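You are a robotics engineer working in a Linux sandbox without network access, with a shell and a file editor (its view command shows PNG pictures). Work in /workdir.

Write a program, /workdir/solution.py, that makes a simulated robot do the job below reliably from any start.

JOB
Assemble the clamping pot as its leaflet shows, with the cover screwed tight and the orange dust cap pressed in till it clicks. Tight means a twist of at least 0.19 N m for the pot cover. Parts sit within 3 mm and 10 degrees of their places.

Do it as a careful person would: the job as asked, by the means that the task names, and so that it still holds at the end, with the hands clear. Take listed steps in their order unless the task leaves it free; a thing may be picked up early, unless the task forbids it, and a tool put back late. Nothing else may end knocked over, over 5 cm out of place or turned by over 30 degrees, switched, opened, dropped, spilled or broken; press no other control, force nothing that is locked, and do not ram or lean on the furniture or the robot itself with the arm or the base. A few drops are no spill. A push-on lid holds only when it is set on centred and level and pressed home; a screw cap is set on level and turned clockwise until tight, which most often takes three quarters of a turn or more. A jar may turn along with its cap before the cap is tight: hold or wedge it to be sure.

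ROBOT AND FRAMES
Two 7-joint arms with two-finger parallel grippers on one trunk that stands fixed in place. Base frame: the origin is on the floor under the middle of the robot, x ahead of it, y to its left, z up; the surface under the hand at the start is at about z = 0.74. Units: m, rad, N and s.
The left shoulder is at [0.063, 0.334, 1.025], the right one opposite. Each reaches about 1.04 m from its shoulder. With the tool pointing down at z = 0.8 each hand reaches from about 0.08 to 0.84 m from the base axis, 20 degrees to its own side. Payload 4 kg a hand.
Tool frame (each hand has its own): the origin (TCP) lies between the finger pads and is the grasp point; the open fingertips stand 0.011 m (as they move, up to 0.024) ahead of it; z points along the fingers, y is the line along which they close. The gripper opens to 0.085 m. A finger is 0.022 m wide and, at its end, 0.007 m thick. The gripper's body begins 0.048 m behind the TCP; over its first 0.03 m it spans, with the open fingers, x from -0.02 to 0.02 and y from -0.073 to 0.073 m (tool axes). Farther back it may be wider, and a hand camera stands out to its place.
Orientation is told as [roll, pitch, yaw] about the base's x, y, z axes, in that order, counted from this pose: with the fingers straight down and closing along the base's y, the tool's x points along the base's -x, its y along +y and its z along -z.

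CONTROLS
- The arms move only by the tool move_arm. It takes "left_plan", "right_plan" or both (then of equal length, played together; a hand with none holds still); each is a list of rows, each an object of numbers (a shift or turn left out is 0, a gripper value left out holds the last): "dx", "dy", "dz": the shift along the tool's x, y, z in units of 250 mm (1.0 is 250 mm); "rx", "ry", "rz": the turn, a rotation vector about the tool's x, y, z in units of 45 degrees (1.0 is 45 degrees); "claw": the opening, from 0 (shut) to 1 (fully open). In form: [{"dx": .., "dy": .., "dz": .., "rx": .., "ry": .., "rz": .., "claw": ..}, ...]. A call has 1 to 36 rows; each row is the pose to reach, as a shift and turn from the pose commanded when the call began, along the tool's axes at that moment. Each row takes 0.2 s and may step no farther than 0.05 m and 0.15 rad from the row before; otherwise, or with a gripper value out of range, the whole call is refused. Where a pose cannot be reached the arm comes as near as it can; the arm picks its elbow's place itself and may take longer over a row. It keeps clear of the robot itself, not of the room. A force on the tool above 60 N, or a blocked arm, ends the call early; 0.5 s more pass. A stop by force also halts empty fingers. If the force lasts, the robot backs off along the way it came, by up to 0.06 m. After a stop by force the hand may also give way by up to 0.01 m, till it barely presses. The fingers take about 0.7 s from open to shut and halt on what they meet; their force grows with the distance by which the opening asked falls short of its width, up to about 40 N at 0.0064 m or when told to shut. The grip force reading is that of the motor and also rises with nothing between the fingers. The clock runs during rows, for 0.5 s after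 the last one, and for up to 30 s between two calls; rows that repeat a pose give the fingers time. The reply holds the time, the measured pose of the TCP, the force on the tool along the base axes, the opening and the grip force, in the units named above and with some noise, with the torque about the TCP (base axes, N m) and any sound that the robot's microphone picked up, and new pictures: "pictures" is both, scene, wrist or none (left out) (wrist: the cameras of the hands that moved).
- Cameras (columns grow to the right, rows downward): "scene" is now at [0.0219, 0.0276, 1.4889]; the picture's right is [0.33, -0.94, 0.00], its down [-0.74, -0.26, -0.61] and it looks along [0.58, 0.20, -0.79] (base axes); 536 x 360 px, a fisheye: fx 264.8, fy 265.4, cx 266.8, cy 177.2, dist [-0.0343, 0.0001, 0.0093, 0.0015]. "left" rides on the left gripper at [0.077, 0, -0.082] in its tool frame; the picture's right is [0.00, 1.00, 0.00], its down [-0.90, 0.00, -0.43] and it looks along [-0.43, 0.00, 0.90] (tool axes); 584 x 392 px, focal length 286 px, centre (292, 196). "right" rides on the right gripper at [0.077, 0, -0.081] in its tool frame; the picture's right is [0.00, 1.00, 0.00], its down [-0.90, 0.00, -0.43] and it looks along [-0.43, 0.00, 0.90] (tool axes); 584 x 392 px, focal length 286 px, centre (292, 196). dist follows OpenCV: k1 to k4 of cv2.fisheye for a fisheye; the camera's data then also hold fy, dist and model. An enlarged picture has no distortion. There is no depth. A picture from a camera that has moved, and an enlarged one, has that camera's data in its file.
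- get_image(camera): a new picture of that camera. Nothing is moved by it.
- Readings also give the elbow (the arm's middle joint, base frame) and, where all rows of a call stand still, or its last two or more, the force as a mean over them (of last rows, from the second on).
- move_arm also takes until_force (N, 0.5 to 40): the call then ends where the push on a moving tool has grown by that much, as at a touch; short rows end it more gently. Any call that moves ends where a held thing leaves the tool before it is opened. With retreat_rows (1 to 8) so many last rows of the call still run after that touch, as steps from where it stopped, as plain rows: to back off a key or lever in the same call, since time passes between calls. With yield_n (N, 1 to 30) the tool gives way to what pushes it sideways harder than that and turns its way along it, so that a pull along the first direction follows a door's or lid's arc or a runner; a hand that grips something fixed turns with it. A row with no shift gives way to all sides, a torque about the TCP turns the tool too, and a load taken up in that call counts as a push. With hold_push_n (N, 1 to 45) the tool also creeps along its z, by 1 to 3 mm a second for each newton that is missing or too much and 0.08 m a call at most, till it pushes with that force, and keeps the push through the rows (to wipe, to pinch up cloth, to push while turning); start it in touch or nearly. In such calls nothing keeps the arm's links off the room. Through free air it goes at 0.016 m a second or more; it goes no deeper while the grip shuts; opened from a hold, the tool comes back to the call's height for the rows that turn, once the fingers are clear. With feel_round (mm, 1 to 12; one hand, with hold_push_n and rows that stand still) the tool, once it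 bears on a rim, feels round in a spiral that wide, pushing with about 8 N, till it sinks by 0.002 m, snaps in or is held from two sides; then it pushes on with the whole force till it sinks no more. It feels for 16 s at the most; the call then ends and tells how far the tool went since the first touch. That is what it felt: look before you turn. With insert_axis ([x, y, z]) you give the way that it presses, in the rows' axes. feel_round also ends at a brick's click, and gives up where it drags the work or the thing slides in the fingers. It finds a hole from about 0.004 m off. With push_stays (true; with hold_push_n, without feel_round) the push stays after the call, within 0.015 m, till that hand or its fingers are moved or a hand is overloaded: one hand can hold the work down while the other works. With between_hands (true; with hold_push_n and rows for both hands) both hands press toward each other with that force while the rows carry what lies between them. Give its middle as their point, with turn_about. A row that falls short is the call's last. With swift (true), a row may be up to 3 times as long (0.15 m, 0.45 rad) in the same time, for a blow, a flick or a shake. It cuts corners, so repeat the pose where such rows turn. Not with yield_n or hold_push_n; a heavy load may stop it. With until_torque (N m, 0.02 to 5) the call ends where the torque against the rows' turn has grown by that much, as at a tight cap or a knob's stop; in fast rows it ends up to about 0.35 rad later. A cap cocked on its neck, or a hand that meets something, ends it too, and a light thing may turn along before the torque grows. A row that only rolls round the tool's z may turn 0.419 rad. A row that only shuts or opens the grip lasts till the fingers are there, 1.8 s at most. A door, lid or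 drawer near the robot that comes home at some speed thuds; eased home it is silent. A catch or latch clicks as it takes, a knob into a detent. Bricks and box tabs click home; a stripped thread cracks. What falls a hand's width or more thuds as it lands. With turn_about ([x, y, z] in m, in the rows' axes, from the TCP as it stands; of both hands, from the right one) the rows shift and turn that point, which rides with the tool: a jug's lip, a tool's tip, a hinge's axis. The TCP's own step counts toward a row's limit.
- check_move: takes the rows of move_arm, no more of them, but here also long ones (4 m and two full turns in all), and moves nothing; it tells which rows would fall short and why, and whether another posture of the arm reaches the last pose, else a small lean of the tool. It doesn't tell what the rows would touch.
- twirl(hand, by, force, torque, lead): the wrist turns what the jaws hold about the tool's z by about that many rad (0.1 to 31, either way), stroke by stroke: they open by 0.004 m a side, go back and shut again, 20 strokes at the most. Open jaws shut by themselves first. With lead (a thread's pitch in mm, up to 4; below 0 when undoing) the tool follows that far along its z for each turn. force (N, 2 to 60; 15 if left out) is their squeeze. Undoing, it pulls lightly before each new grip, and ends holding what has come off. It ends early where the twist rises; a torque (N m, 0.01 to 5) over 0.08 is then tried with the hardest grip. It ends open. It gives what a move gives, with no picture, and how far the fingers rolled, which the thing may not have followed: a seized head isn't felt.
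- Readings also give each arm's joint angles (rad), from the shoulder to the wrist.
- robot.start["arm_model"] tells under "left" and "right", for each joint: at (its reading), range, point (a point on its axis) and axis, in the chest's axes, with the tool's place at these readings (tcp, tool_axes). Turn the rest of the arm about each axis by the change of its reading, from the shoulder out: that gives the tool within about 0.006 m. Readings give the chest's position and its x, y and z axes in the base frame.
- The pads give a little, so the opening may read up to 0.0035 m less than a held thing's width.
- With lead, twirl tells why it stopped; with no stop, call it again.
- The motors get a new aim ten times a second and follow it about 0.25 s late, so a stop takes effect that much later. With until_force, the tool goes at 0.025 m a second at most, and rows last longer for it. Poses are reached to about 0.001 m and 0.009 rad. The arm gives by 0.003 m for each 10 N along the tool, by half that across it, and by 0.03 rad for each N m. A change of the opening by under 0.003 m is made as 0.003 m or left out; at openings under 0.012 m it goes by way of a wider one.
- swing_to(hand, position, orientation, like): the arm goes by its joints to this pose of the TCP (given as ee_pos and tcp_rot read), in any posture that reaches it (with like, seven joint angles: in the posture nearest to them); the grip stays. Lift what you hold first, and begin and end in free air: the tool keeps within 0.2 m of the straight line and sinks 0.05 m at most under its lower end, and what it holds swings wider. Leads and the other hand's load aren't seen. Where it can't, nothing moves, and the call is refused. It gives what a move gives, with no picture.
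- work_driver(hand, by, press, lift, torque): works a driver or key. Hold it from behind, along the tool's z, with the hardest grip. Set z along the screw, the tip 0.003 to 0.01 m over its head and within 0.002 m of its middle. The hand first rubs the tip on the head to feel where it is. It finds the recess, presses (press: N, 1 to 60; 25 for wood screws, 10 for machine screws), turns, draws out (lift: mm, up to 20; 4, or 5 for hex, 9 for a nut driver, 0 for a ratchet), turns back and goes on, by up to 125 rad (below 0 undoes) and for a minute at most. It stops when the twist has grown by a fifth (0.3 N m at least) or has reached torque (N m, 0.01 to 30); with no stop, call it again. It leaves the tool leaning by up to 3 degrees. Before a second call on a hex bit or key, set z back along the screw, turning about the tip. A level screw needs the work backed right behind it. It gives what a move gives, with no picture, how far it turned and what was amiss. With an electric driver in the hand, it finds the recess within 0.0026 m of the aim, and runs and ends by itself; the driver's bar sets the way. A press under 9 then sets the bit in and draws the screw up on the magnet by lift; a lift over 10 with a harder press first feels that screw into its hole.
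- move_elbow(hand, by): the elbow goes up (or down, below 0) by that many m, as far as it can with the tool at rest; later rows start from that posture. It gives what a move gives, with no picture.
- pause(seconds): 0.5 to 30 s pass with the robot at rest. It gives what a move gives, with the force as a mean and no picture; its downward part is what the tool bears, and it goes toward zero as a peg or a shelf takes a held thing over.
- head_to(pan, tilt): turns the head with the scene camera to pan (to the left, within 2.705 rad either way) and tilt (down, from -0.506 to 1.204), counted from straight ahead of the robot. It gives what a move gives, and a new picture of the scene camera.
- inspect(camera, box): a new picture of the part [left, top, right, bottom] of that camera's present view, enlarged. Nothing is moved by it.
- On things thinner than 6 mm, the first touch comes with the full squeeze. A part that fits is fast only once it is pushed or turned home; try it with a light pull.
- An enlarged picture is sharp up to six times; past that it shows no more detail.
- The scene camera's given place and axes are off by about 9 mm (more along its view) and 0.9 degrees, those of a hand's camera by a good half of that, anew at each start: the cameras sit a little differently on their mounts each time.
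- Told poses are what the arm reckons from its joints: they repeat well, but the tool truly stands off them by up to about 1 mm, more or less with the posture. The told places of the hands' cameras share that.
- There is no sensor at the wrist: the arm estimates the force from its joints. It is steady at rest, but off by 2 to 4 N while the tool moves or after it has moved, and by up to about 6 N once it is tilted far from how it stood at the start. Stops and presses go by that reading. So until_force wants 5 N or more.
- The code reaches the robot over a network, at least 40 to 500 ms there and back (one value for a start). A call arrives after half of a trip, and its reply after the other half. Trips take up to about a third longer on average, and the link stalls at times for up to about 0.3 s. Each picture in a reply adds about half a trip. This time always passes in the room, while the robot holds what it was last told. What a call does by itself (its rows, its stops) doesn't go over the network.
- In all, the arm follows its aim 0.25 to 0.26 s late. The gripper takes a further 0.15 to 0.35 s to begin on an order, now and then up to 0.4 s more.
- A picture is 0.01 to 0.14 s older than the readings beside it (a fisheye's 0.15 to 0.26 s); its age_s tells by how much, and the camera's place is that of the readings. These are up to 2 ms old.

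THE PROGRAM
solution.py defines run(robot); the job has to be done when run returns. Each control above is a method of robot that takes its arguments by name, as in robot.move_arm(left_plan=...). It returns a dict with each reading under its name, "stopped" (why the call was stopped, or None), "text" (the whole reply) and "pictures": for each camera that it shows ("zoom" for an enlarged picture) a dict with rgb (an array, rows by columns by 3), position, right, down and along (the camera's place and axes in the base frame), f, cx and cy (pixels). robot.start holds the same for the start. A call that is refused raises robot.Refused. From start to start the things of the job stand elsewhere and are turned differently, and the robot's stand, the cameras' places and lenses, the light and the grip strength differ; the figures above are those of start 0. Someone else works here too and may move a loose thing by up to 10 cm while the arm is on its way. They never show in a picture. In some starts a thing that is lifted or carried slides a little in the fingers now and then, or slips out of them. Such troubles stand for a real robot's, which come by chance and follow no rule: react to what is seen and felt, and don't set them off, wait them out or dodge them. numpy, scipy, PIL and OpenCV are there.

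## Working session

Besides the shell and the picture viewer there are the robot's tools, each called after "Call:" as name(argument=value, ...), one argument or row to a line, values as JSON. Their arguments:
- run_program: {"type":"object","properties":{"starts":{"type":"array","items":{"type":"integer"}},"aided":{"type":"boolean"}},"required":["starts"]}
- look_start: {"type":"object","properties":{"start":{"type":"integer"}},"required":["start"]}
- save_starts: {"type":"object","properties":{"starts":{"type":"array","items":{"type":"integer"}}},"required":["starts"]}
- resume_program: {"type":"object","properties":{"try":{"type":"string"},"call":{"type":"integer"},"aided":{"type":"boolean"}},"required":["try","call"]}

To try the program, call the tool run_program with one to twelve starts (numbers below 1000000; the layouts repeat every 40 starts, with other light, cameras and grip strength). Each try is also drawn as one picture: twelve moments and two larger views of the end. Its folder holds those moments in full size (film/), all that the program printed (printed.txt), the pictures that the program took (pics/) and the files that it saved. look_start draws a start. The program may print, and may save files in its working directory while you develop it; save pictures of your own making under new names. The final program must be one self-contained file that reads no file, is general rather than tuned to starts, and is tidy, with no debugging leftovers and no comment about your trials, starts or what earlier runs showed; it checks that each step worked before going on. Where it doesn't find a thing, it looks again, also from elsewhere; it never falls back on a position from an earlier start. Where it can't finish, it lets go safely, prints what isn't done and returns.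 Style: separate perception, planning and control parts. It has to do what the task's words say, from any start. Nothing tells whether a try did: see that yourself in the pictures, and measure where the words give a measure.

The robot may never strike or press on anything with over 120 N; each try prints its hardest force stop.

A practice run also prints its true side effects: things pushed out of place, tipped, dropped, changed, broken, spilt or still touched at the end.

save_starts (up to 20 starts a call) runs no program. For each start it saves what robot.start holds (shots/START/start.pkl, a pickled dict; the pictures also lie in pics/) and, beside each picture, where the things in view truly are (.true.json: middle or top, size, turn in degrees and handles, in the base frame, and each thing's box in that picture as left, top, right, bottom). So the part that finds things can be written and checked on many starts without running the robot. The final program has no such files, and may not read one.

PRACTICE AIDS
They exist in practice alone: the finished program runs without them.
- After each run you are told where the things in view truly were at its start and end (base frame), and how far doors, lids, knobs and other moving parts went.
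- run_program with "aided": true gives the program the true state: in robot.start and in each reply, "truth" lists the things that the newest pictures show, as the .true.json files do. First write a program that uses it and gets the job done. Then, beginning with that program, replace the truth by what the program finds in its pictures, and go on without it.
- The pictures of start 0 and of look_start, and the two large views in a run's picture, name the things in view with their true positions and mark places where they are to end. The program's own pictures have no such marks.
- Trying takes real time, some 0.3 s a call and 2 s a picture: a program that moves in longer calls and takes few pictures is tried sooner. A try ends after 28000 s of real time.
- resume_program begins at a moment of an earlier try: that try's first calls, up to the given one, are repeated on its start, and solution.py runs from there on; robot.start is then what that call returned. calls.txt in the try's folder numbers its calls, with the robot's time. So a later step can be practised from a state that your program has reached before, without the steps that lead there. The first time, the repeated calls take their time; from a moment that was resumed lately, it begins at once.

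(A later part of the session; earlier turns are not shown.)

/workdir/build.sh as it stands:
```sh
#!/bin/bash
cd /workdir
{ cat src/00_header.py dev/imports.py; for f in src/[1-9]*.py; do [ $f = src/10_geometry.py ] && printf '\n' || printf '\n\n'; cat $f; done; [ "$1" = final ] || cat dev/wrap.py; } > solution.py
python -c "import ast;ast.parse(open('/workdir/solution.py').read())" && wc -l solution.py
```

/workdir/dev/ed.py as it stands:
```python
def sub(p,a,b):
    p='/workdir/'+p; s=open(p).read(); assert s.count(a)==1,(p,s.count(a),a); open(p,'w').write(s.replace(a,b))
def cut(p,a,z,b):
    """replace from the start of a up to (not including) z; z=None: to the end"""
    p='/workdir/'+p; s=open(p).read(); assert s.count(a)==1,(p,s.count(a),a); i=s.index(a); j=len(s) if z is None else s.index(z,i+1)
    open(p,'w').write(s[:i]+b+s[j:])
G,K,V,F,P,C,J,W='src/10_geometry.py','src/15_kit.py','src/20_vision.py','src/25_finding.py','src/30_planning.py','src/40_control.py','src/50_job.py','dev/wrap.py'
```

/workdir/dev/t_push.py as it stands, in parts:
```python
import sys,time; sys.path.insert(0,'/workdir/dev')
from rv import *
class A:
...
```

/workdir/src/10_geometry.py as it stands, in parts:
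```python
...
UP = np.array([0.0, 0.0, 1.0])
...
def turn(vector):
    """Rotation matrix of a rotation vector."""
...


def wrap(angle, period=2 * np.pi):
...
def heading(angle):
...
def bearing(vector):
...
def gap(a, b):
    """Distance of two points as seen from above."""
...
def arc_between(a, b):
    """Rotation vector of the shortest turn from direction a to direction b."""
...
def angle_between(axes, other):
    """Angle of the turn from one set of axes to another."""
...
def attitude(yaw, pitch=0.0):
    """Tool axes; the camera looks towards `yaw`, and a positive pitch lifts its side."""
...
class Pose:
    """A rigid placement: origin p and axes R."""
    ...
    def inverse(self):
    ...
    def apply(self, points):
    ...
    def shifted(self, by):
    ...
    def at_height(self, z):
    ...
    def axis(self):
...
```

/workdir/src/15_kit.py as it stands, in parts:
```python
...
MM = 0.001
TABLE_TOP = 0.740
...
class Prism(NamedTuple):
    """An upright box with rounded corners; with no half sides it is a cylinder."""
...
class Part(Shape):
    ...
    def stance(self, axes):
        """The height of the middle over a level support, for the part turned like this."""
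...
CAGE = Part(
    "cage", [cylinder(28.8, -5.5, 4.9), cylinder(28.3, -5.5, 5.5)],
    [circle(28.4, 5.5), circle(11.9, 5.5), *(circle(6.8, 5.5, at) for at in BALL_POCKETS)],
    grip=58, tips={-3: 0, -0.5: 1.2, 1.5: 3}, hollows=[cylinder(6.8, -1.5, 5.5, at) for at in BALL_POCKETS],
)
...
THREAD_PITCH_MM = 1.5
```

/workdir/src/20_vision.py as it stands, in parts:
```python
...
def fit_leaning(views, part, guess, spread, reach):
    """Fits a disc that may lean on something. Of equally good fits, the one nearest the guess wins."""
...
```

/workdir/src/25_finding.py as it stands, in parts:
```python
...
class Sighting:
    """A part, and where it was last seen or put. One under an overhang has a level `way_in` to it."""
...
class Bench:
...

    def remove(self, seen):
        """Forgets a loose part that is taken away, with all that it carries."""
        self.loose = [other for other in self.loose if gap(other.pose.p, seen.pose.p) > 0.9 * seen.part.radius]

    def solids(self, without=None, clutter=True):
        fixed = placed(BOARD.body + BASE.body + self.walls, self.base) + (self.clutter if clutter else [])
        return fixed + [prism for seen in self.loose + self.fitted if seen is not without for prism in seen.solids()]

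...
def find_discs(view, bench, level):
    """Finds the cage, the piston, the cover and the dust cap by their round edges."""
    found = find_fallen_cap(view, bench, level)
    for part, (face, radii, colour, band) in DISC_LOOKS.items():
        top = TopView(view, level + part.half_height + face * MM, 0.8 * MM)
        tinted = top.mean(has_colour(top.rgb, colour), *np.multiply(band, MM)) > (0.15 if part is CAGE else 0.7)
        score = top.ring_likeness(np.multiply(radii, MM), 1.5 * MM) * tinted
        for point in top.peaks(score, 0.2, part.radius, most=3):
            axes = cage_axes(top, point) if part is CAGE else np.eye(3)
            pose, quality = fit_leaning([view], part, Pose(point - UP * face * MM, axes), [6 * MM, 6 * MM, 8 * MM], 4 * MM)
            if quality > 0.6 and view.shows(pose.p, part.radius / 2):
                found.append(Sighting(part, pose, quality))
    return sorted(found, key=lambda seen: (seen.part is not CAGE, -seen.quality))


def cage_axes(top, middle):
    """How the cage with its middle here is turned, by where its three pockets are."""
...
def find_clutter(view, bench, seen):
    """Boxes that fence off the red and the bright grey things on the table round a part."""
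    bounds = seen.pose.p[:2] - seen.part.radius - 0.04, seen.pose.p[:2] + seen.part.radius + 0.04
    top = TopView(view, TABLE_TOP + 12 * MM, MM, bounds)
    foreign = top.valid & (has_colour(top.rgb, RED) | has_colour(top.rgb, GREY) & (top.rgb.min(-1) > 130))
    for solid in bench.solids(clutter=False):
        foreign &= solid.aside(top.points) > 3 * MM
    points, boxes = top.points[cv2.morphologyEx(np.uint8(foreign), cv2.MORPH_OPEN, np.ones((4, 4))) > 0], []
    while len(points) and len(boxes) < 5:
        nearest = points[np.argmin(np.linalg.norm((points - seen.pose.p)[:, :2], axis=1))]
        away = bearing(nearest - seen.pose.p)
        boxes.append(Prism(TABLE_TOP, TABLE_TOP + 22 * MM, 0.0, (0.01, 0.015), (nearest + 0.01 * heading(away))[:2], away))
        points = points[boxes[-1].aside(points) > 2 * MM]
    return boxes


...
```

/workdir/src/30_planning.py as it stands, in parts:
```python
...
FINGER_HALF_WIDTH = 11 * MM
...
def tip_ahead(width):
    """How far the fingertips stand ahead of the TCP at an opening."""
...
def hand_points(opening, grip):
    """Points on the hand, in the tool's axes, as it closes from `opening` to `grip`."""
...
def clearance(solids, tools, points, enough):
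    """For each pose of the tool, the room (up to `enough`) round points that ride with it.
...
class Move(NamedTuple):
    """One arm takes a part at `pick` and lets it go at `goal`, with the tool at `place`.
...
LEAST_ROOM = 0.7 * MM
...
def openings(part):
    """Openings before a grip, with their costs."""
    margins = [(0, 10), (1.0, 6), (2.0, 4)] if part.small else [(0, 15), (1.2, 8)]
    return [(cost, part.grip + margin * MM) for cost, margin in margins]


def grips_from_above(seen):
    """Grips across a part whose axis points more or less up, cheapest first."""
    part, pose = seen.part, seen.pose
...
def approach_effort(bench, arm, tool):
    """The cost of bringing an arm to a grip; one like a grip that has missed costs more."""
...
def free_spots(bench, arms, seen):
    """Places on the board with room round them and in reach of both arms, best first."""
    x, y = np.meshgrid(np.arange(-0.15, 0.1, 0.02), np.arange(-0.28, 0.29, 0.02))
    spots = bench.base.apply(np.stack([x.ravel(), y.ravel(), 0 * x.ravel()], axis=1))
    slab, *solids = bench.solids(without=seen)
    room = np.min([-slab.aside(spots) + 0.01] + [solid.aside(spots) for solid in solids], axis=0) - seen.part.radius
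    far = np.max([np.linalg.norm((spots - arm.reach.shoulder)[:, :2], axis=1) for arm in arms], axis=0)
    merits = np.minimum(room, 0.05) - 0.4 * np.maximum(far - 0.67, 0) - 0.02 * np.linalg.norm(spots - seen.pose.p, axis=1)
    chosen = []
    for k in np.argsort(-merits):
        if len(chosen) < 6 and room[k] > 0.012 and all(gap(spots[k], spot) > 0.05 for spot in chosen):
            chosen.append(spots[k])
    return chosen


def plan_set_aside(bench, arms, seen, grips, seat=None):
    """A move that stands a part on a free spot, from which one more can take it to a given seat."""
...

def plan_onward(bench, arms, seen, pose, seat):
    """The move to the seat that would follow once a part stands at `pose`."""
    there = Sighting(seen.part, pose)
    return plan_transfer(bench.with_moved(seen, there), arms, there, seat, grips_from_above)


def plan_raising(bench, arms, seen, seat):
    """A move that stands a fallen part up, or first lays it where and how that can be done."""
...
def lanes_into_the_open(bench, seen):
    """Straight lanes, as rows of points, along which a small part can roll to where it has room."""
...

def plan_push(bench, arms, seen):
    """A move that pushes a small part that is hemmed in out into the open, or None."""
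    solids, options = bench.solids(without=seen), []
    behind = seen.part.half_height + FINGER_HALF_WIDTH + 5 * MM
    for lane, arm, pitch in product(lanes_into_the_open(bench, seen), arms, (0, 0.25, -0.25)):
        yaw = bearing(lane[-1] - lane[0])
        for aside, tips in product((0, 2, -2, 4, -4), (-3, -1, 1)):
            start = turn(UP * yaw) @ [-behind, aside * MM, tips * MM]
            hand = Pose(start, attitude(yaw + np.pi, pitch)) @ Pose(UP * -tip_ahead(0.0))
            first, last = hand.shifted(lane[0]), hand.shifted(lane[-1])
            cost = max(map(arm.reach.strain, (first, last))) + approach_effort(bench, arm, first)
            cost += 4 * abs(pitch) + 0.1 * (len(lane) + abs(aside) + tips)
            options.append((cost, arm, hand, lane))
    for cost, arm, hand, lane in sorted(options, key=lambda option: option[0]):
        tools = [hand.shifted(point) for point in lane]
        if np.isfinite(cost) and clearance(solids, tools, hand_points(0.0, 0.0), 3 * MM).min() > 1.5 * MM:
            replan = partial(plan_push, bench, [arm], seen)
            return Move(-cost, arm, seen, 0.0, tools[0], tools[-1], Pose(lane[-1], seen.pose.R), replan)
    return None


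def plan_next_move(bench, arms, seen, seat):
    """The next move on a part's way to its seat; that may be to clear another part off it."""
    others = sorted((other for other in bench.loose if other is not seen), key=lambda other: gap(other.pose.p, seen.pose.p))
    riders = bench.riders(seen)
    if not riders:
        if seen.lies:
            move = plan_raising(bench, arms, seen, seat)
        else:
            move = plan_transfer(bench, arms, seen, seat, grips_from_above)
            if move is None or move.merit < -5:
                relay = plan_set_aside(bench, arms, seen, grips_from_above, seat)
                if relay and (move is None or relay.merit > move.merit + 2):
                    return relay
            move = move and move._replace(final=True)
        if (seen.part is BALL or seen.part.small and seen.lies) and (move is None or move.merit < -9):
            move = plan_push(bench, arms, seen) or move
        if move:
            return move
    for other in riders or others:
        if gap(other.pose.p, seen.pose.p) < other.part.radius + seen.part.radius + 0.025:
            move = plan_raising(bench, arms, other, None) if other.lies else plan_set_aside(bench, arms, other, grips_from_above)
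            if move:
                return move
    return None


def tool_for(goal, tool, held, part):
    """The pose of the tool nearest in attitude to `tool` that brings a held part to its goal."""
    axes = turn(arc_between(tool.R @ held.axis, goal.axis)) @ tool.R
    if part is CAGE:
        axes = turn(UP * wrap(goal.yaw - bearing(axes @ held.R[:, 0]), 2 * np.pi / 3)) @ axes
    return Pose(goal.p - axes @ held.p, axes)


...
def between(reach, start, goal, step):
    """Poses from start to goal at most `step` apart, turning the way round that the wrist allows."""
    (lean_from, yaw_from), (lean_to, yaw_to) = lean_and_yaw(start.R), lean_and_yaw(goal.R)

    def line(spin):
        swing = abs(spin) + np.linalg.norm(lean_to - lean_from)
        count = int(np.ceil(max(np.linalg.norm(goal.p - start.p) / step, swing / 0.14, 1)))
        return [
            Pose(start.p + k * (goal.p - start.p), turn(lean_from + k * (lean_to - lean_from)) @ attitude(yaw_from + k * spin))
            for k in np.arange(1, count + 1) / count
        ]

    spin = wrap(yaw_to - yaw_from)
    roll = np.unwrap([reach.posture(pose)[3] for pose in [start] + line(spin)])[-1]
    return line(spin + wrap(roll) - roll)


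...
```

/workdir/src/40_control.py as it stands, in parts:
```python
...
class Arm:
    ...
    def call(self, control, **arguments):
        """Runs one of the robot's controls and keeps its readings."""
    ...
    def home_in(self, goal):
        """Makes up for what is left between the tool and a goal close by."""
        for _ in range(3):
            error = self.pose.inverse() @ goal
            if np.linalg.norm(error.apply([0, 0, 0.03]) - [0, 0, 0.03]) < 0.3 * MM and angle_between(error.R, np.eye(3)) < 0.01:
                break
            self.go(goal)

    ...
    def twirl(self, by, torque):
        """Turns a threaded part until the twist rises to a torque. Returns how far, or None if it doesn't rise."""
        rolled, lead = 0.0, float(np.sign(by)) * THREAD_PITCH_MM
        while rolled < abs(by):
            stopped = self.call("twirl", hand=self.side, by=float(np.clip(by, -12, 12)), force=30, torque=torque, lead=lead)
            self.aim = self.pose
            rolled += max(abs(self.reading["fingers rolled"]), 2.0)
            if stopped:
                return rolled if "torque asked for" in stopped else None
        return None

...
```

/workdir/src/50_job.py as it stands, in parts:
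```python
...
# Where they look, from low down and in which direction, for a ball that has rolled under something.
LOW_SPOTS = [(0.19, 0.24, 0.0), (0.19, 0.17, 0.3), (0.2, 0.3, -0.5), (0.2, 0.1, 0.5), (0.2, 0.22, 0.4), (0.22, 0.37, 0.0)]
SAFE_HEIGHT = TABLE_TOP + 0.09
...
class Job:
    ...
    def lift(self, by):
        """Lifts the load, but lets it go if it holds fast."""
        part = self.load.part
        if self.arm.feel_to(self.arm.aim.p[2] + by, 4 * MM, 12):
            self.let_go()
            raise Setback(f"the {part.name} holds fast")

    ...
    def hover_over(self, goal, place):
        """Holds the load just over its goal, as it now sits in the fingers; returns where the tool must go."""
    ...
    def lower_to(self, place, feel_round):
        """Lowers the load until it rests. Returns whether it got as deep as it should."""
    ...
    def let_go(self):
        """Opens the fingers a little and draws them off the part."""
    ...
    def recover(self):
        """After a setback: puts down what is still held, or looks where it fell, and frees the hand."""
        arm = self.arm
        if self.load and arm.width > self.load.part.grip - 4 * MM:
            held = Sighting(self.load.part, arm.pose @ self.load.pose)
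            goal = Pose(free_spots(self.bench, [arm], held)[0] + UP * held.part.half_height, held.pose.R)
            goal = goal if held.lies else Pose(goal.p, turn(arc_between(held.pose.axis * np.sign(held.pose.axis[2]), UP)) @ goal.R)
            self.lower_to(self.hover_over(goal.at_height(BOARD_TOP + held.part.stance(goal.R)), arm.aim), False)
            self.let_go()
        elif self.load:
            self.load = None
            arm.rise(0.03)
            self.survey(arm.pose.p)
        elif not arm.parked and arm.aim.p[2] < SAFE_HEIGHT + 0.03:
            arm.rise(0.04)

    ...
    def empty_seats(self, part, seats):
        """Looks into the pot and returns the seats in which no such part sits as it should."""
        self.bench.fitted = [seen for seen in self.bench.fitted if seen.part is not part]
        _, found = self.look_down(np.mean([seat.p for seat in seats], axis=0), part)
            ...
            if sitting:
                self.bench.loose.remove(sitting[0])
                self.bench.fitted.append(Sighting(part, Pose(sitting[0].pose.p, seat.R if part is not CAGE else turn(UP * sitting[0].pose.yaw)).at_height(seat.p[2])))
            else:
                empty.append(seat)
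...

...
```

```bash
cd /workdir && cat > /tmp/e.py <<'EOF'
import sys; sys.path.insert(0,'/workdir/dev')
from ed import *
cut(P,'def plan_push(','def plan_next_move','''def plan_push(bench, arms, seen):
    """A move that pushes a small part that is hemmed in out into the open, or None."""
    solids, options = bench.solids(without=seen), []
    leading_corner = Pose([FINGER_HALF_WIDTH, 0, tip_ahead(0.0)])
    for lane, arm, lean in product(lanes_into_the_open(bench, seen), arms, (0, 0.2, 0.4)):
        yaw = bearing(lane[-1] - lane[0])
        for aside, tips in product(range(-4, 5), (-3, -1, 1)):
            behind = turn(UP * yaw) @ [-seen.part.half_height - (5 + 10 * lean) * MM, aside * MM, tips * MM]
            hand = Pose(behind, attitude(yaw + np.pi, -lean)) @ leading_corner.inverse()
            first, last = hand.shifted(lane[0]), hand.shifted(lane[-1])
            cost = max(map(arm.reach.strain, (first, last))) + approach_effort(bench, arm, first)
            options.append((cost + 4 * lean + 0.1 * (len(lane) + abs(aside) + tips), arm, hand, lane))
    options = sorted((option for option in options if np.isfinite(option[0])), key=lambda option: option[0])
    for room, (cost, arm, hand, lane) in product((2 * MM, LEAST_ROOM), options):
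        tools = [hand.shifted(point) for point in lane]
        if clearance(solids, tools, hand_points(0.0, 0.0), 3 * MM).min() > room:
            replan = partial(plan_push, bench, [arm], seen)
            return Move(-cost, arm, seen, 0.0, tools[0], tools[-1], Pose(lane[-1], seen.pose.R), replan)
    return None


''')
sub(F,'''            axes = cage_axes(top, point) if part is CAGE else np.eye(3)
            pose, quality = fit_leaning([view], part, Pose(point - UP * face * MM, axes), [6 * MM, 6 * MM, 8 * MM], 4 * MM)
''','''            guess = Pose(point - UP * face * MM, cage_axes(top, point) if part is CAGE else None)
            pose, quality = fit_leaning([view], part, guess, [6 * MM, 6 * MM, 8 * MM], 4 * MM)
''')
sub(F,'''        boxes.append(Prism(TABLE_TOP, TABLE_TOP + 22 * MM, 0.0, (0.01, 0.015), (nearest + 0.01 * heading(away))[:2], away))
''','''        middle = nearest + 0.01 * heading(away)
        boxes.append(Prism(TABLE_TOP, TABLE_TOP + 22 * MM, 0.0, (0.01, 0.015), middle[:2], away))
''')
sub(P,'''    merits = np.minimum(room, 0.05) - 0.4 * np.maximum(far - 0.67, 0) - 0.02 * np.linalg.norm(spots - seen.pose.p, axis=1)
    chosen = []
''','''    carried = np.linalg.norm(spots - seen.pose.p, axis=1)
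    merits, chosen = np.minimum(room, 0.05) - 0.4 * np.maximum(far - 0.67, 0) - 0.02 * carried, []
''')
sub(P,'''    others = sorted((other for other in bench.loose if other is not seen), key=lambda other: gap(other.pose.p, seen.pose.p))
    riders''','''    riders''')
cut(P,'    for other in riders or others:','def tool_for','''    for other in riders or bench.neighbours(seen):
        if other.lies:
            move = plan_raising(bench, arms, other, None)
        else:
            move = plan_set_aside(bench, arms, other, grips_from_above)
        if move:
            return move
    return None


''')
sub(F,'''    def remove(self, seen):''','''    def neighbours(self, seen):
        """The loose parts that may be in the way of a grip on a part, nearest first."""
        room = {other: gap(other.pose.p, seen.pose.p) - other.part.radius - seen.part.radius for other in self.loose}
        return sorted((other for other in self.loose if other is not seen and room[other] < 0.025), key=room.get)

    def remove(self, seen):''')
sub(P,'''        return [
            Pose(start.p + k * (goal.p - start.p), turn(lean_from + k * (lean_to - lean_from)) @ attitude(yaw_from + k * spin))
            for k in np.arange(1, count + 1) / count
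        ]
''','''        return [
            Pose((1 - k) * start.p + k * goal.p, turn((1 - k) * lean_from + k * lean_to) @ attitude(yaw_from + k * spin))
            for k in np.arange(1, count + 1) / count
        ]
'''.replace('lean_from','lean').replace('yaw_from','yaw'))
sub(P,'(lean_from, yaw_from), (lean_to, yaw_to) =','(lean, yaw), (lean_to, yaw_to) =')
sub(P,'np.linalg.norm(lean_to - lean_from)','np.linalg.norm(lean_to - lean)')
sub(P,'wrap(yaw_to - yaw_from)','wrap(yaw_to - yaw)')
sub(C,'''            error = self.pose.inverse() @ goal
            if np.linalg.norm(error.apply([0, 0, 0.03]) - [0, 0, 0.03]) < 0.3 * MM and angle_between(error.R, np.eye(3)) < 0.01:
''','''            apart = np.linalg.norm(self.pose.apply([0, 0, 0.03]) - goal.apply([0, 0, 0.03]))
            if apart < 0.3 * MM and angle_between(self.pose.R, goal.R) < 0.01:
''')
sub(C,'''        rolled, lead = 0.0, float(np.sign(by)) * THREAD_PITCH_MM
        while rolled < abs(by):
            stopped = self.call("twirl", hand=self.side, by=float(np.clip(by, -12, 12)), force=30, torque=torque, lead=lead)
''','''        rolled, per_call, lead = 0.0, float(np.clip(by, -12, 12)), float(np.sign(by)) * THREAD_PITCH_MM
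        while rolled < abs(by):
            stopped = self.call("twirl", hand=self.side, by=per_call, force=30, torque=torque, lead=lead)
''')
sub(J,'''LOW_SPOTS = [(0.19, 0.24, 0.0), (0.19, 0.17, 0.3), (0.2, 0.3, -0.5), (0.2, 0.1, 0.5), (0.2, 0.22, 0.4), (0.22, 0.37, 0.0)]''',
'''LOW_SPOTS = [(0.19, 0.24, 0), (0.19, 0.17, 0.3), (0.2, 0.3, -0.5), (0.2, 0.1, 0.5), (0.2, 0.22, 0.4), (0.22, 0.37, 0)]''')
cut(J,'            goal = Pose(free_spots(self.bench, [arm], held)[0]','            self.let_go()\n        elif self.load:','''            self.lower_to(self.hover_over(plan_put_down(self.bench, arm, held), arm.aim), feel_round=False)
''')
sub(P,'''def plan_onward(''','''def plan_put_down(bench, arm, held):
    """Where a held part can be put down safely, standing or lying as it is nearest to."""
    pose = held.pose
    axes = pose.R if held.lies else turn(arc_between(pose.axis * np.sign(pose.axis[2]), UP)) @ pose.R
    return Pose(free_spots(bench, [arm], held)[0] + UP * held.part.stance(axes), axes)


def plan_onward(''')
sub(J,'''                self.bench.loose.remove(sitting[0])
                self.bench.fitted.append(Sighting(part, Pose(sitting[0].pose.p, seat.R if part is not CAGE else turn(UP * sitting[0].pose.yaw)).at_height(seat.p[2])))
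''','''                self.bench.note_fitted(sitting[0], seat)
''')
sub(F,'''    def solids(self, without=None, clutter=True):''','''    def note_fitted(self, seen, seat):
        """Counts a loose part as fitted, level in its seat."""
        axes = turn(UP * seen.pose.yaw) if seen.part is CAGE else seat.R
        self.loose.remove(seen)
        self.fitted.append(Sighting(seen.part, Pose(seen.pose.p, axes).at_height(seat.p[2])))

    def solids(self, without=None, clutter=True):''')
EOF
python /tmp/e.py && ./build.sh && python dev/t_push.py | grep -v True; awk 'length>120 {print FILENAME":"FNR": "length}' src/*.py
```

```text
2114 solution.py
0.55 -0.08 21 188 (1, np.float64(-3.6), 0, False, array([ 18., 210.,  31.]), 0, array([ 21., 103.,   6.])) 9.3s
0.55 -0.08 14.2 260 (1, np.float64(-3.4), 0, False, array([ 18., 238.,  31.]), 0, array([ 14., 320.,   6.])) 8.1s
0.55 -0.08 18 215 (1, np.float64(-3.8), 0, False, array([ 18., 237.,  31.]), 0, array([ 18., 105.,   6.])) 9.2s
0.55 -0.08 22 160 (1, np.float64(-3.1), 0, False, array([ 18., 182.,  31.]), 0, array([ 22., 100.,   6.])) 9.5s
0.7 0.02 21 188 (1, np.float64(-3.9), 0, False, array([ 18., 210.,  31.]), 0, array([ 21., 103.,   6.])) 6.6s
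0.7 0.02 14.2 260 (1, np.float64(-3.3), 0, False, array([ 18., 238.,  31.]), 0, array([ 14., 320.,   6.])) 6.1s
0.7 0.02 18 215 (1, np.float64(-3.9), 0, False, array([ 18., 193.,  31.]), 0, array([ 18., 320.,   6.])) 6.1s
0.7 0.02 22 160 (1, np.float64(-3.5), 0, False, array([ 18., 182.,  31.]), 0, array([ 22., 100.,   6.])) 6.1s
0.7 0.02 -24.3 200 (1, np.float64(-3.1), 22, False, array([-32., 200.,  28.]), 0, array([-130.,   80.,    6.])) 1.6s
0.7 -0.18 21 188 (-1, np.float64(-5.9), 0, False, array([ 18., 204.,  34.]), 23, array([ 21., 103.,   6.])) 5.5s
0.7 -0.18 14.2 260 (1, np.float64(-4.6), 0, False, array([ 18., 241.,  33.]), 11, array([ 14., 320.,   6.])) 6.6s
0.7 -0.18 18 215 (1, np.float64(-5.4), 0, False, array([ 18., 196.,  33.]), 11, array([ 18., 320.,   6.])) 6.0s
0.7 -0.18 22 160 (-1, np.float64(-5.1), 0, False, array([ 18., 179.,  33.]), 11, array([ 22., 100.,   6.])) 6.2s
```

Call:
run_program(
  starts=[200,201,202,203,204,206,207,208,209,210,211,212],
)

```text
start 200: the program ran to its end; ended at 678 s after 318 calls; force stops 0; side effects: none; picture: runs/052_start200/film.png
truly, at the start (base frame, m): die spring middle [0.501, 0.261, 0.759], turned -99.0 degrees; die spring middle [0.666, 0.214, 0.759], turned -38.0 degrees; die spring middle [0.74, 0.195, 0.759], turned -88.0 degrees; die spring middle [0.723, 0.244, 0.759], turned -19.0 degrees; pot piston middle [0.58, 0.169, 0.756], turned 136.0 degrees; ball cage middle [0.736, 0.13, 0.753], turned 54.0 degrees; steel ball middle [0.672, 0.334, 0.754], turned -143.0 degrees; steel ball middle [0.792, 0.302, 0.746], turned 29.0 degrees; steel ball middle [0.547, 0.278, 0.754], turned 48.0 degrees; pot cover middle [0.633, -0.203, 0.783], turned -130.0 degrees; dust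 cap middle [0.518, -0.163, 0.759], turned 125.0 degrees; clamping pot base middle [0.65, 0.02, 0.772], turned -90.0 degrees; pot kit board middle [0.62, 0.02, 0.75], turned -90.0 degrees; sliding jaw middle [0.71, 0.528, 0.751], turned 92.0 degrees; fixed jaw middle [0.71, 0.592, 0.751], turned 92.0 degrees; clamping knob middle [0.797, 0.508, 0.758], turned -90.0 degrees
truly, at the end (base frame, m): die spring middle [0.665, 0.005, 0.772], turned -140.0 degrees; die spring middle [0.635, 0.034, 0.772], turned -79.0 degrees; pot piston middle [0.65, 0.019, 0.791], turned 136.0 degrees; ball cage middle [0.65, 0.019, 0.799], turned 30.0 degrees; steel ball middle [0.64, 0.036, 0.804], turned -143.0 degrees; steel ball middle [0.64, 0.001, 0.804], turned 21.0 degrees; steel ball middle [0.67, 0.019, 0.804], turned 35.0 degrees; pot cover middle [0.65, 0.02, 0.795], turned -133.0 degrees; dust cap middle [0.65, 0.02, 0.834], turned 125.0 degrees
clean

start 201: the program ran to its end; ended at 692 s after 336 calls; force stops 0; side effects: none; picture: runs/052_start201/film.png
truly, at the start (base frame, m): die spring middle [0.722, 0.129, 0.759], turned 50.0 degrees; die spring middle [0.639, 0.112, 0.759], turned 59.0 degrees; die spring middle [0.725, 0.076, 0.759], turned -101.0 degrees; die spring middle [0.642, 0.166, 0.751], turned 20.0 degrees; pot piston middle [0.742, 0.007, 0.756], turned 71.0 degrees; ball cage middle [0.597, -0.07, 0.753], turned 96.0 degrees; steel ball middle [0.654, -0.054, 0.754], turned 168.0 degrees; steel ball middle [0.521, -0.031, 0.754], turned -51.0 degrees; pot cover middle [0.481, -0.351, 0.783], turned 53.0 degrees; dust cap middle [0.597, -0.308, 0.761], turned 47.0 degrees; clamping pot base middle [0.65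, -0.18, 0.772], turned -90.0 degrees; pot kit board middle [0.62, -0.18, 0.75], turned -90.0 degrees; sliding jaw middle [0.71, 0.328, 0.751], turned 92.0 degrees
truly, at the end (base frame, m): die spring middle [0.635, -0.195, 0.772], turned 55.0 degrees; die spring middle [0.636, -0.165, 0.772], turned -8.0 degrees; die spring middle [0.666, -0.166, 0.772], turned -62.0 degrees; die spring middle [0.666, -0.195, 0.772], turned -70.0 degrees; pot piston middle [0.65, -0.18, 0.791], turned 71.0 degrees; ball cage middle [0.651, -0.181, 0.799], turned 30.0 degrees; steel ball middle [0.64, -0.198, 0.804], turned -52.0 degrees; pot cover middle [0.65, -0.18, 0.795], turned 54.0 degrees; dust cap middle [0.65, -0.18, 0.834], turned 56.0 degrees
Setback: the part slipped out of the fingers

start 202: the program ran to its end; ended at 872 s after 383 calls; force stops 0; side effects: none; picture: runs/052_start202/film.png
truly, at the start (base frame, m): die spring middle [0.554, 0.154, 0.759], turned -91.0 degrees; die spring middle [0.727, 0.029, 0.759], turned 148.0 degrees; die spring middle [0.618, 0.047, 0.759], turned 123.0 degrees; die spring middle [0.614, 0.169, 0.751], turned -81.0 degrees; pot piston middle [0.501, -0.047, 0.756], turned 159.0 degrees; ball cage middle [0.701, 0.177, 0.75], turned -90.0 degrees; steel ball middle [0.697, -0.082, 0.754], turned -31.0 degrees; steel ball middle [0.763, 0.063, 0.754], turned -84.0 degrees; steel ball middle [0.721, 0.102, 0.754], turned -31.0 degrees; pot cover middle [0.726, -0.438, 0.783], turned 161.0 degrees; dust cap middle [0.554, -0.282, 0.759], turned -17.0 degrees; pot kit board middle [0.62, -0.18, 0.75], turned -90.0 degrees; clamping pot base middle [0.65, -0.18, 0.772], turned -90.0 degrees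; sliding jaw middle [0.71, 0.328, 0.751], turned 92.0 degrees; fixed jaw middle [0.71, 0.392, 0.751], turned 92.0 degrees; clamping knob middle [0.797, 0.308, 0.758], turned -90.0 degrees
truly, at the end (base frame, m): die spring middle [0.635, -0.195, 0.772], turned -81.0 degrees; die spring middle [0.666, -0.165, 0.772], turned 178.0 degrees; die spring middle [0.635, -0.165, 0.772], turned 85.0 degrees; die spring middle [0.665, -0.195, 0.772], turned -65.0 degrees; pot piston middle [0.65, -0.18, 0.791], turned 157.0 degrees; ball cage middle [0.65, -0.18, 0.799], turned 150.0 degrees; steel ball middle [0.639, -0.163, 0.804], turned -51.0 degrees; steel ball middle [0.639, -0.198, 0.804], turned -84.0 degrees; steel ball middle [0.669, -0.181, 0.804], turned -31.0 degrees; pot cover middle [0.65, -0.18, 0.795], turned 161.0 degrees; dust cap middle [0.65, -0.18, 0.834], turned -16.0 degrees
Setback: the fingers closed to 0 mm on the spring; Setback: the spring is no longer where it was

start 203: the program ran to its end; ended at 725 s after 327 calls; force stops 0; side effects: none; picture: runs/052_start203/film.png
truly, at the start (base frame, m): die spring middle [0.615, 0.218, 0.751], turned -34.0 degrees; die spring middle [0.695, 0.074, 0.759], turned -116.0 degrees; die spring middle [0.558, -0.045, 0.759], turned 50.0 degrees; die spring middle [0.681, -0.052, 0.759], turned 170.0 degrees; pot piston middle [0.528, 0.145, 0.756], turned 103.0 degrees; ball cage middle [0.711, 0.208, 0.752], turned 109.0 degrees; steel ball middle [0.582, 0.181, 0.754], turned -174.0 degrees; steel ball middle [0.477, -0.024, 0.754], turned 120.0 degrees; steel ball middle [0.683, -0.018, 0.754], turned -61.0 degrees; pot cover middle [0.644, -0.407, 0.783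], turned -11.0 degrees; dust cap middle [0.562, -0.381, 0.759], turned 123.0 degrees; clamping pot base middle [0.6, -0.13, 0.772], turned -90.0 degrees; pot kit board middle [0.57, -0.13, 0.75], turned -90.0 degrees; sliding jaw middle [0.66, 0.378, 0.751], turned 92.0 degrees
truly, at the end (base frame, m): die spring middle [0.615, -0.145, 0.772], turned -64.0 degrees; die spring middle [0.585, -0.144, 0.772], turned -106.0 degrees; die spring middle [0.586, -0.115, 0.772], turned -21.0 degrees; die spring middle [0.616, -0.115, 0.772], turned -171.0 degrees; pot piston middle [0.6, -0.13, 0.791], turned 92.0 degrees; ball cage middle [0.601, -0.131, 0.799], turned 30.0 degrees; steel ball middle [0.62, -0.131, 0.804], turned -175.0 degrees; steel ball middle [0.59, -0.148, 0.804], turned 121.0 degrees; steel ball middle [0.59, -0.113, 0.804], turned -60.0 degrees; pot cover middle [0.6, -0.13, 0.795], turned 0.0 degrees; dust cap middle [0.6, -0.13, 0.835], turned 133.0 degrees; fixed jaw middle [0.66, 0.442, 0.751], turned 92.0 degrees
clean

start 204: the program ran to its end; ended at 724 s after 325 calls; force stops 0; side effects: none; picture: runs/052_start204/film.png
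truly, at the start (base frame, m): die spring middle [0.539, 0.332, 0.751], turned 67.0 degrees; die spring middle [0.654, 0.058, 0.759], turned -125.0 degrees; die spring middle [0.481, 0.162, 0.759], turned 93.0 degrees; pot piston middle [0.458, 0.27, 0.756], turned 16.0 degrees; ball cage middle [0.607, 0.323, 0.751], turned 149.0 degrees; steel ball middle [0.49, 0.118, 0.754], turned -174.0 degrees; steel ball middle [0.484, 0.134, 0.754], turned -83.0 degrees; steel ball middle [0.587, 0.214, 0.766], turned -3.0 degrees; pot cover middle [0.392, -0.202, 0.783], turned 80.0 degrees; dust cap middle [0.602, -0.284, 0.759], turned 15.0 degrees; sliding jaw middle [0.61, 0.478, 0.751], turned 92.0 degrees; clamping knob middle [0.697, 0.458, 0.758], turned -90.0 degrees; fixed jaw middle [0.61, 0.542, 0.751], turned 92.0 degrees; clamping pot base middle [0.55, -0.03, 0.772], turned -90.0 degrees; pot kit board middle [0.52, -0.03, 0.75], turned -90.0 degrees; aluminium billet middle [0.701, 0.54, 0.757], turned 2.0 degrees
truly, at the end (base frame, m): die spring middle [0.566, -0.045, 0.772], turned 27.0 degrees; die spring middle [0.565, -0.015, 0.772], turned -56.0 degrees; die spring middle [0.535, -0.015, 0.772], turned 93.0 degrees; pot piston middle [0.55, -0.03, 0.791], turned 17.0 degrees; ball cage middle [0.551, -0.03, 0.799], turned 149.0 degrees; steel ball middle [0.571, -0.031, 0.804], turned -178.0 degrees; steel ball middle [0.541, -0.013, 0.804], turned -91.0 degrees; steel ball middle [0.54, -0.048, 0.804], turned -1.0 degrees; pot cover middle [0.55, -0.03, 0.795], turned 79.0 degrees; dust cap middle [0.55, -0.03, 0.834], turned 16.0 degrees; fixed jaw middle [0.61, 0.542, 0.751], turned 92.0 degrees; sliding jaw middle [0.61, 0.478, 0.751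], turned 92.0 degrees
clean

start 206: the program ran to its end; ended at 707 s after 321 calls; force stops 0; side effects: none; picture: runs/052_start206/film.png
truly, at the start (base frame, m): die spring middle [0.62, 0.104, 0.759], turned 151.0 degrees; die spring middle [0.669, 0.298, 0.759], turned -115.0 degrees; die spring middle [0.68, 0.117, 0.759], turned 126.0 degrees; die spring middle [0.611, 0.235, 0.759], turned -104.0 degrees; pot piston middle [0.513, 0.18, 0.756], turned -32.0 degrees; ball cage middle [0.659, 0.374, 0.751], turned 75.0 degrees; steel ball middle [0.782, 0.319, 0.746], turned 87.0 degrees; steel ball middle [0.564, 0.106, 0.754], turned -145.0 degrees; steel ball middle [0.503, 0.252, 0.754], turned -54.0 degrees; pot cover middle [0.455, -0.107, 0.781], turned 59.0 degrees; dust cap middle [0.613, -0.255, 0.759], turned 18.0 degrees; sliding jaw middle [0.71, 0.528, 0.751], turned 92.0 degrees; fixed jaw middle [0.71, 0.592, 0.751], turned 92.0 degrees; clamping pot base middle [0.65, 0.02, 0.772], turned -90.0 degrees; pot kit board middle [0.62, 0.02, 0.75], turned -90.0 degrees; clamping knob middle [0.797, 0.508, 0.758], turned -90.0 degrees
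truly, at the end (base frame, m): die spring middle [0.665, 0.035, 0.772], turned -150.0 degrees; die spring middle [0.665, 0.004, 0.772], turned 176.0 degrees; die spring middle [0.636, 0.035, 0.772], turned 105.0 degrees; die spring middle [0.635, 0.005, 0.772], turned -55.0 degrees; pot piston middle [0.65, 0.02, 0.791], turned -32.0 degrees; ball cage middle [0.65, 0.02, 0.799], turned 29.0 degrees; steel ball middle [0.67, 0.02, 0.804], turned 76.0 degrees; steel ball middle [0.64, 0.038, 0.804], turned -150.0 degrees; steel ball middle [0.64, 0.003, 0.804], turned -60.0 degrees; pot cover middle [0.65, 0.02, 0.795], turned 69.0 degrees; dust cap middle [0.65, 0.02, 0.835], turned 17.0 degrees
clean

start 207: the program ran to its end; ended at 793 s after 387 calls; force stops 0; side effects: none; picture: runs/052_start207/film.png
truly, at the start (base frame, m): die spring middle [0.736, 0.136, 0.759], turned 29.0 degrees; die spring middle [0.828, 0.118, 0.751], turned -136.0 degrees; die spring middle [0.65, 0.119, 0.759], turned 170.0 degrees; die spring middle [0.553, -0.057, 0.759], turned 27.0 degrees; pot piston middle [0.559, 0.083, 0.756], turned 47.0 degrees; ball cage middle [0.61, -0.035, 0.753], turned -70.0 degrees; steel ball middle [0.606, -0.055, 0.758], turned 112.0 degrees; steel ball middle [0.707, -0.086, 0.754], turned -23.0 degrees; steel ball middle [0.826, 0.052, 0.746], turned -102.0 degrees; pot cover middle [0.785, -0.415, 0.783], turned 33.0 degrees; pot kit board middle [0.67, -0.18, 0.75], turned -90.0 degrees; sliding jaw middle [0.76, 0.328, 0.751], turned 92.0 degrees; clamping pot base middle [0.7, -0.18, 0.772], turned -90.0 degrees; fixed jaw middle [0.76, 0.392, 0.751], turned 92.0 degrees
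truly, at the end (base frame, m): die spring middle [0.685, -0.195, 0.772], turned 60.0 degrees; die spring middle [0.715, -0.195, 0.772], turned -156.0 degrees; die spring middle [0.686, -0.165, 0.772], turned 60.0 degrees; die spring middle [0.715, -0.165, 0.772], turned 37.0 degrees; pot piston middle [0.7, -0.18, 0.791], turned 47.0 degrees; ball cage middle [0.7, -0.18, 0.799], turned -90.0 degrees; steel ball middle [0.69, -0.198, 0.804], turned 106.0 degrees; steel ball middle [0.721, -0.18, 0.804], turned -23.0 degrees; steel ball middle [0.69, -0.163, 0.804], turned -102.0 degrees; pot cover middle [0.7, -0.18, 0.795], turned 35.0 degrees; dust cap middle [0.7, -0.18, 0.834], turned 134.0 degrees
Setback: the part slipped out of the fingers; Setback: the part slipped out of the fingers

start 208: the program ran to its end; ended at 735 s after 327 calls; force stops 0; side effects: none; picture: runs/052_start208/film.png
truly, at the start (base frame, m): die spring middle [0.492, 0.249, 0.759], turned -71.0 degrees; die spring middle [0.479, 0.21, 0.759], turned -180.0 degrees; die spring middle [0.687, 0.224, 0.759], turned -37.0 degrees; die spring middle [0.611, 0.036, 0.759], turned 9.0 degrees; pot piston middle [0.588, 0.255, 0.756], turned -19.0 degrees; ball cage middle [0.723, 0.086, 0.752], turned 91.0 degrees; steel ball middle [0.707, 0.144, 0.754], turned 133.0 degrees; steel ball middle [0.461, 0.158, 0.754], turned 122.0 degrees; steel ball middle [0.475, 0.119, 0.754], turned 31.0 degrees; pot cover middle [0.461, -0.308, 0.783], turned -109.0 degrees; dust cap middle [0.682, -0.275, 0.759], turned 60.0 degrees; clamping pot base middle [0.6, -0.08, 0.772], turned -90.0 degrees; pot kit board middle [0.57, -0.08, 0.75], turned -90.0 degrees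; sliding jaw middle [0.66, 0.428, 0.751], turned 92.0 degrees; fixed jaw middle [0.66, 0.492, 0.751], turned 92.0 degrees; clamping knob middle [0.747, 0.408, 0.758], turned -90.0 degrees
truly, at the end (base frame, m): die spring middle [0.615, -0.096, 0.772], turned -102.0 degrees; die spring middle [0.585, -0.065, 0.772], turned 159.0 degrees; die spring middle [0.585, -0.095, 0.772], turned 11.0 degrees; die spring middle [0.615, -0.065, 0.772], turned 115.0 degrees; pot piston middle [0.6, -0.08, 0.791], turned -19.0 degrees; ball cage middle [0.6, -0.081, 0.799], turned 31.0 degrees; steel ball middle [0.62, -0.081, 0.804], turned 134.0 degrees; steel ball middle [0.59, -0.098, 0.804], turned 122.0 degrees; steel ball middle [0.59, -0.063, 0.804], turned 26.0 degrees; pot cover middle [0.6, -0.08, 0.795], turned -110.0 degrees; dust cap middle [0.6, -0.08, 0.834], turned 60.0 degrees; fixed jaw middle [0.66, 0.492, 0.751], turned 92.0 degrees; sliding jaw middle [0.66, 0.428, 0.751], turned 92.0 degrees
Setback: the fingers closed to 0 mm on the spring

start 209: the program ran to its end; ended at 769 s after 335 calls; force stops 0; side effects: none; picture: runs/052_start209/film.png
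truly, at the start (base frame, m): die spring middle [0.55, 0.143, 0.759], turned 0.0 degrees; die spring middle [0.597, 0.176, 0.751], turned 150.0 degrees; die spring middle [0.539, 0.108, 0.759], turned 141.0 degrees; die spring middle [0.419, 0.058, 0.759], turned 164.0 degrees; pot piston middle [0.454, 0.14, 0.756], turned -42.0 degrees; ball cage middle [0.486, -0.02, 0.753], turned 81.0 degrees; steel ball middle [0.628, -0.103, 0.754], turned 128.0 degrees; steel ball middle [0.609, -0.065, 0.754], turned 132.0 degrees; pot cover middle [0.561, -0.286, 0.783], turned -87.0 degrees; dust cap middle [0.665, -0.326, 0.759], turned 139.0 degrees; clamping pot base middle [0.55, -0.18, 0.772], turned -90.0 degrees; pot kit board middle [0.52, -0.18, 0.75], turned -90.0 degrees; sliding jaw middle [0.61, 0.328, 0.751], turned 92.0 degrees; clamping knob middle [0.697, 0.308, 0.758], turned -90.0 degrees; leaflet middle [0.801, -0.347, 0.873], turned -90.0 degrees; fixed jaw middle [0.61, 0.392, 0.751], turned 92.0 degrees
truly, at the end (base frame, m): die spring middle [0.535, -0.194, 0.772], turned -2.0 degrees; die spring middle [0.565, -0.194, 0.772], turned -123.0 degrees; die spring middle [0.535, -0.164, 0.772], turned 64.0 degrees; die spring middle [0.565, -0.164, 0.772], turned 130.0 degrees; pot piston middle [0.55, -0.18, 0.791], turned -51.0 degrees; ball cage middle [0.55, -0.18, 0.799], turned 30.0 degrees; steel ball middle [0.57, -0.18, 0.804], turned 128.0 degrees; steel ball middle [0.54, -0.162, 0.804], turned 58.0 degrees; pot cover middle [0.561, -0.286, 0.783], turned -87.0 degrees; fixed jaw middle [0.61, 0.392, 0.751], turned 92.0 degrees
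Setback: the part slipped out of the fingers; Setback: the fingers closed to 0 mm on the ball; Not done: put the three balls into the cage; screw the cover tight; press the dust cap in (no loose ball is to

start 210: the program ran to its end; ended at 728 s after 327 calls; force stops 0; side effects: none; picture: runs/052_start210/film.png
truly, at the start (base frame, m): die spring middle [0.552, 0.094, 0.759], turned 92.0 degrees; die spring middle [0.649, 0.007, 0.759], turned 92.0 degrees; die spring middle [0.554, -0.003, 0.759], turned 28.0 degrees; die spring middle [0.551, 0.236, 0.759], turned 102.0 degrees; pot piston middle [0.759, 0.131, 0.756], turned 45.0 degrees; ball cage middle [0.552, 0.168, 0.753], turned -32.0 degrees; steel ball middle [0.707, 0.034, 0.754], turned 166.0 degrees; steel ball middle [0.615, 0.021, 0.754], turned -155.0 degrees; steel ball middle [0.617, 0.146, 0.754], turned -174.0 degrees; pot cover middle [0.565, -0.343, 0.783], turned -114.0 degrees; dust cap middle [0.653, -0.358, 0.759], turned -12.0 degrees; pot kit board middle [0.62, -0.08, 0.75], turned -90.0 degrees; clamping pot base middle [0.65, -0.08, 0.772], turned -90.0 degrees; sliding jaw middle [0.71, 0.428, 0.751], turned 92.0 degrees; clamping knob middle [0.797, 0.408, 0.758], turned -90.0 degrees
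truly, at the end (base frame, m): die spring middle [0.635, -0.094, 0.772], turned 101.0 degrees; die spring middle [0.666, -0.065, 0.772], turned 101.0 degrees; die spring middle [0.635, -0.065, 0.772], turned -42.0 degrees; die spring middle [0.665, -0.094, 0.772], turned 12.0 degrees; pot piston middle [0.65, -0.08, 0.791], turned 34.0 degrees; ball cage middle [0.649, -0.08, 0.799], turned -89.0 degrees; steel ball middle [0.639, -0.062, 0.804], turned -174.0 degrees; steel ball middle [0.669, -0.079, 0.804], turned -153.0 degrees; steel ball middle [0.64, -0.097, 0.804], turned -168.0 degrees; pot cover middle [0.65, -0.08, 0.795], turned -114.0 degrees; dust cap middle [0.65, -0.08, 0.834], turned -13.0 degrees
clean

start 211: the program ran to its end; ended at 670 s after 336 calls; force stops 0; side effects: none; picture: runs/052_start211/film.png
truly, at the start (base frame, m): die spring middle [0.458, 0.099, 0.759], turned 14.0 degrees; die spring middle [0.523, 0.286, 0.759], turned 102.0 degrees; die spring middle [0.474, 0.246, 0.759], turned 55.0 degrees; die spring middle [0.523, 0.26, 0.759], turned -164.0 degrees; pot piston middle [0.496, 0.183, 0.756], turned 107.0 degrees; ball cage middle [0.664, 0.137, 0.753], turned -20.0 degrees; steel ball middle [0.593, 0.328, 0.754], turned 48.0 degrees; steel ball middle [0.541, 0.339, 0.754], turned -117.0 degrees; steel ball middle [0.69, 0.212, 0.746], turned 132.0 degrees; pot cover middle [0.558, -0.106, 0.783], turned -141.0 degrees; dust cap middle [0.452, -0.21, 0.759], turned 56.0 degrees; clamping pot base middle [0.55, 0.02, 0.772], turned -90.0 degrees; pot kit board middle [0.52, 0.02, 0.75], turned -90.0 degrees; leaflet middle [0.832, -0.177, 0.873], turned -80.0 degrees; sliding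 jaw middle [0.61, 0.528, 0.751], turned 92.0 degrees; clamping knob middle [0.697, 0.508, 0.758], turned -90.0 degrees
truly, at the end (base frame, m): die spring middle [0.566, 0.035, 0.772], turned 84.0 degrees; die spring middle [0.565, 0.005, 0.772], turned 71.0 degrees; die spring middle [0.536, 0.035, 0.772], turned 26.0 degrees; die spring middle [0.535, 0.005, 0.772], turned -65.0 degrees; pot piston middle [0.55, 0.02, 0.791], turned 107.0 degrees; ball cage middle [0.55, 0.019, 0.799], turned 30.0 degrees; steel ball middle [0.541, 0.037, 0.804], turned 88.0 degrees; steel ball middle [0.54, 0.002, 0.804], turned -127.0 degrees; steel ball middle [0.571, 0.02, 0.804], turned 131.0 degrees; pot cover middle [0.55, 0.02, 0.795], turned -139.0 degrees; dust cap middle [0.55, 0.02, 0.834], turned 55.0 degrees; fixed jaw middle [0.61, 0.592, 0.751], turned 92.0 degrees; sliding jaw middle [0.61, 0.528, 0.751], turned 92.0 degrees
Setback: the fingers closed to 0 mm on the dust cap

start 212: the program ran to its end; ended at 850 s after 384 calls; force stops 0; side effects: none; picture: runs/052_start212/film.png
truly, at the start (base frame, m): die spring middle [0.601, 0.341, 0.759], turned -172.0 degrees; die spring middle [0.562, 0.372, 0.751], turned 79.0 degrees; die spring middle [0.66, 0.373, 0.751], turned -83.0 degrees; die spring middle [0.627, 0.129, 0.759], turned 119.0 degrees; pot piston middle [0.463, 0.337, 0.756], turned -55.0 degrees; ball cage middle [0.469, 0.138, 0.753], turned -17.0 degrees; steel ball middle [0.543, 0.104, 0.754], turned -36.0 degrees; steel ball middle [0.613, 0.383, 0.746], turned -10.0 degrees; steel ball middle [0.734, 0.271, 0.746], turned 97.0 degrees; pot cover middle [0.571, -0.269, 0.783], turned 124.0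 degrees; dust cap middle [0.639, -0.087, 0.759], turned -88.0 degrees; sliding jaw middle [0.61, 0.528, 0.751], turned 92.0 degrees; clamping knob middle [0.697, 0.508, 0.758], turned -90.0 degrees; fixed jaw middle [0.61, 0.592, 0.751], turned 92.0 degrees; clamping pot base middle [0.55, 0.02, 0.772], turned -90.0 degrees; pot kit board middle [0.52, 0.02, 0.75], turned -90.0 degrees
truly, at the end (base frame, m): die spring middle [0.536, 0.035, 0.772], turned 149.0 degrees; die spring middle [0.535, 0.005, 0.772], turned 127.0 degrees; die spring middle [0.566, 0.005, 0.772], turned -99.0 degrees; die spring middle [0.565, 0.034, 0.772], turned 179.0 degrees; pot piston middle [0.551, 0.02, 0.791], turned -71.0 degrees; ball cage middle [0.551, 0.02, 0.799], turned 30.0 degrees; steel ball middle [0.571, 0.02, 0.804], turned -47.0 degrees; steel ball middle [0.541, 0.038, 0.804], turned -25.0 degrees; steel ball middle [0.541, 0.003, 0.804], turned 99.0 degrees; pot cover middle [0.55, 0.02, 0.795], turned 124.0 degrees; dust cap middle [0.55, 0.02, 0.834], turned -88.0 degrees; fixed jaw middle [0.61, 0.592, 0.751], turned 92.0 degrees; sliding jaw middle [0.61, 0.528, 0.751], turned 92.0 degrees; clamping knob middle [0.697, 0.508, 0.758], turned -90.0 degrees
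Setback: the fingers closed to 0 mm on the spring
```

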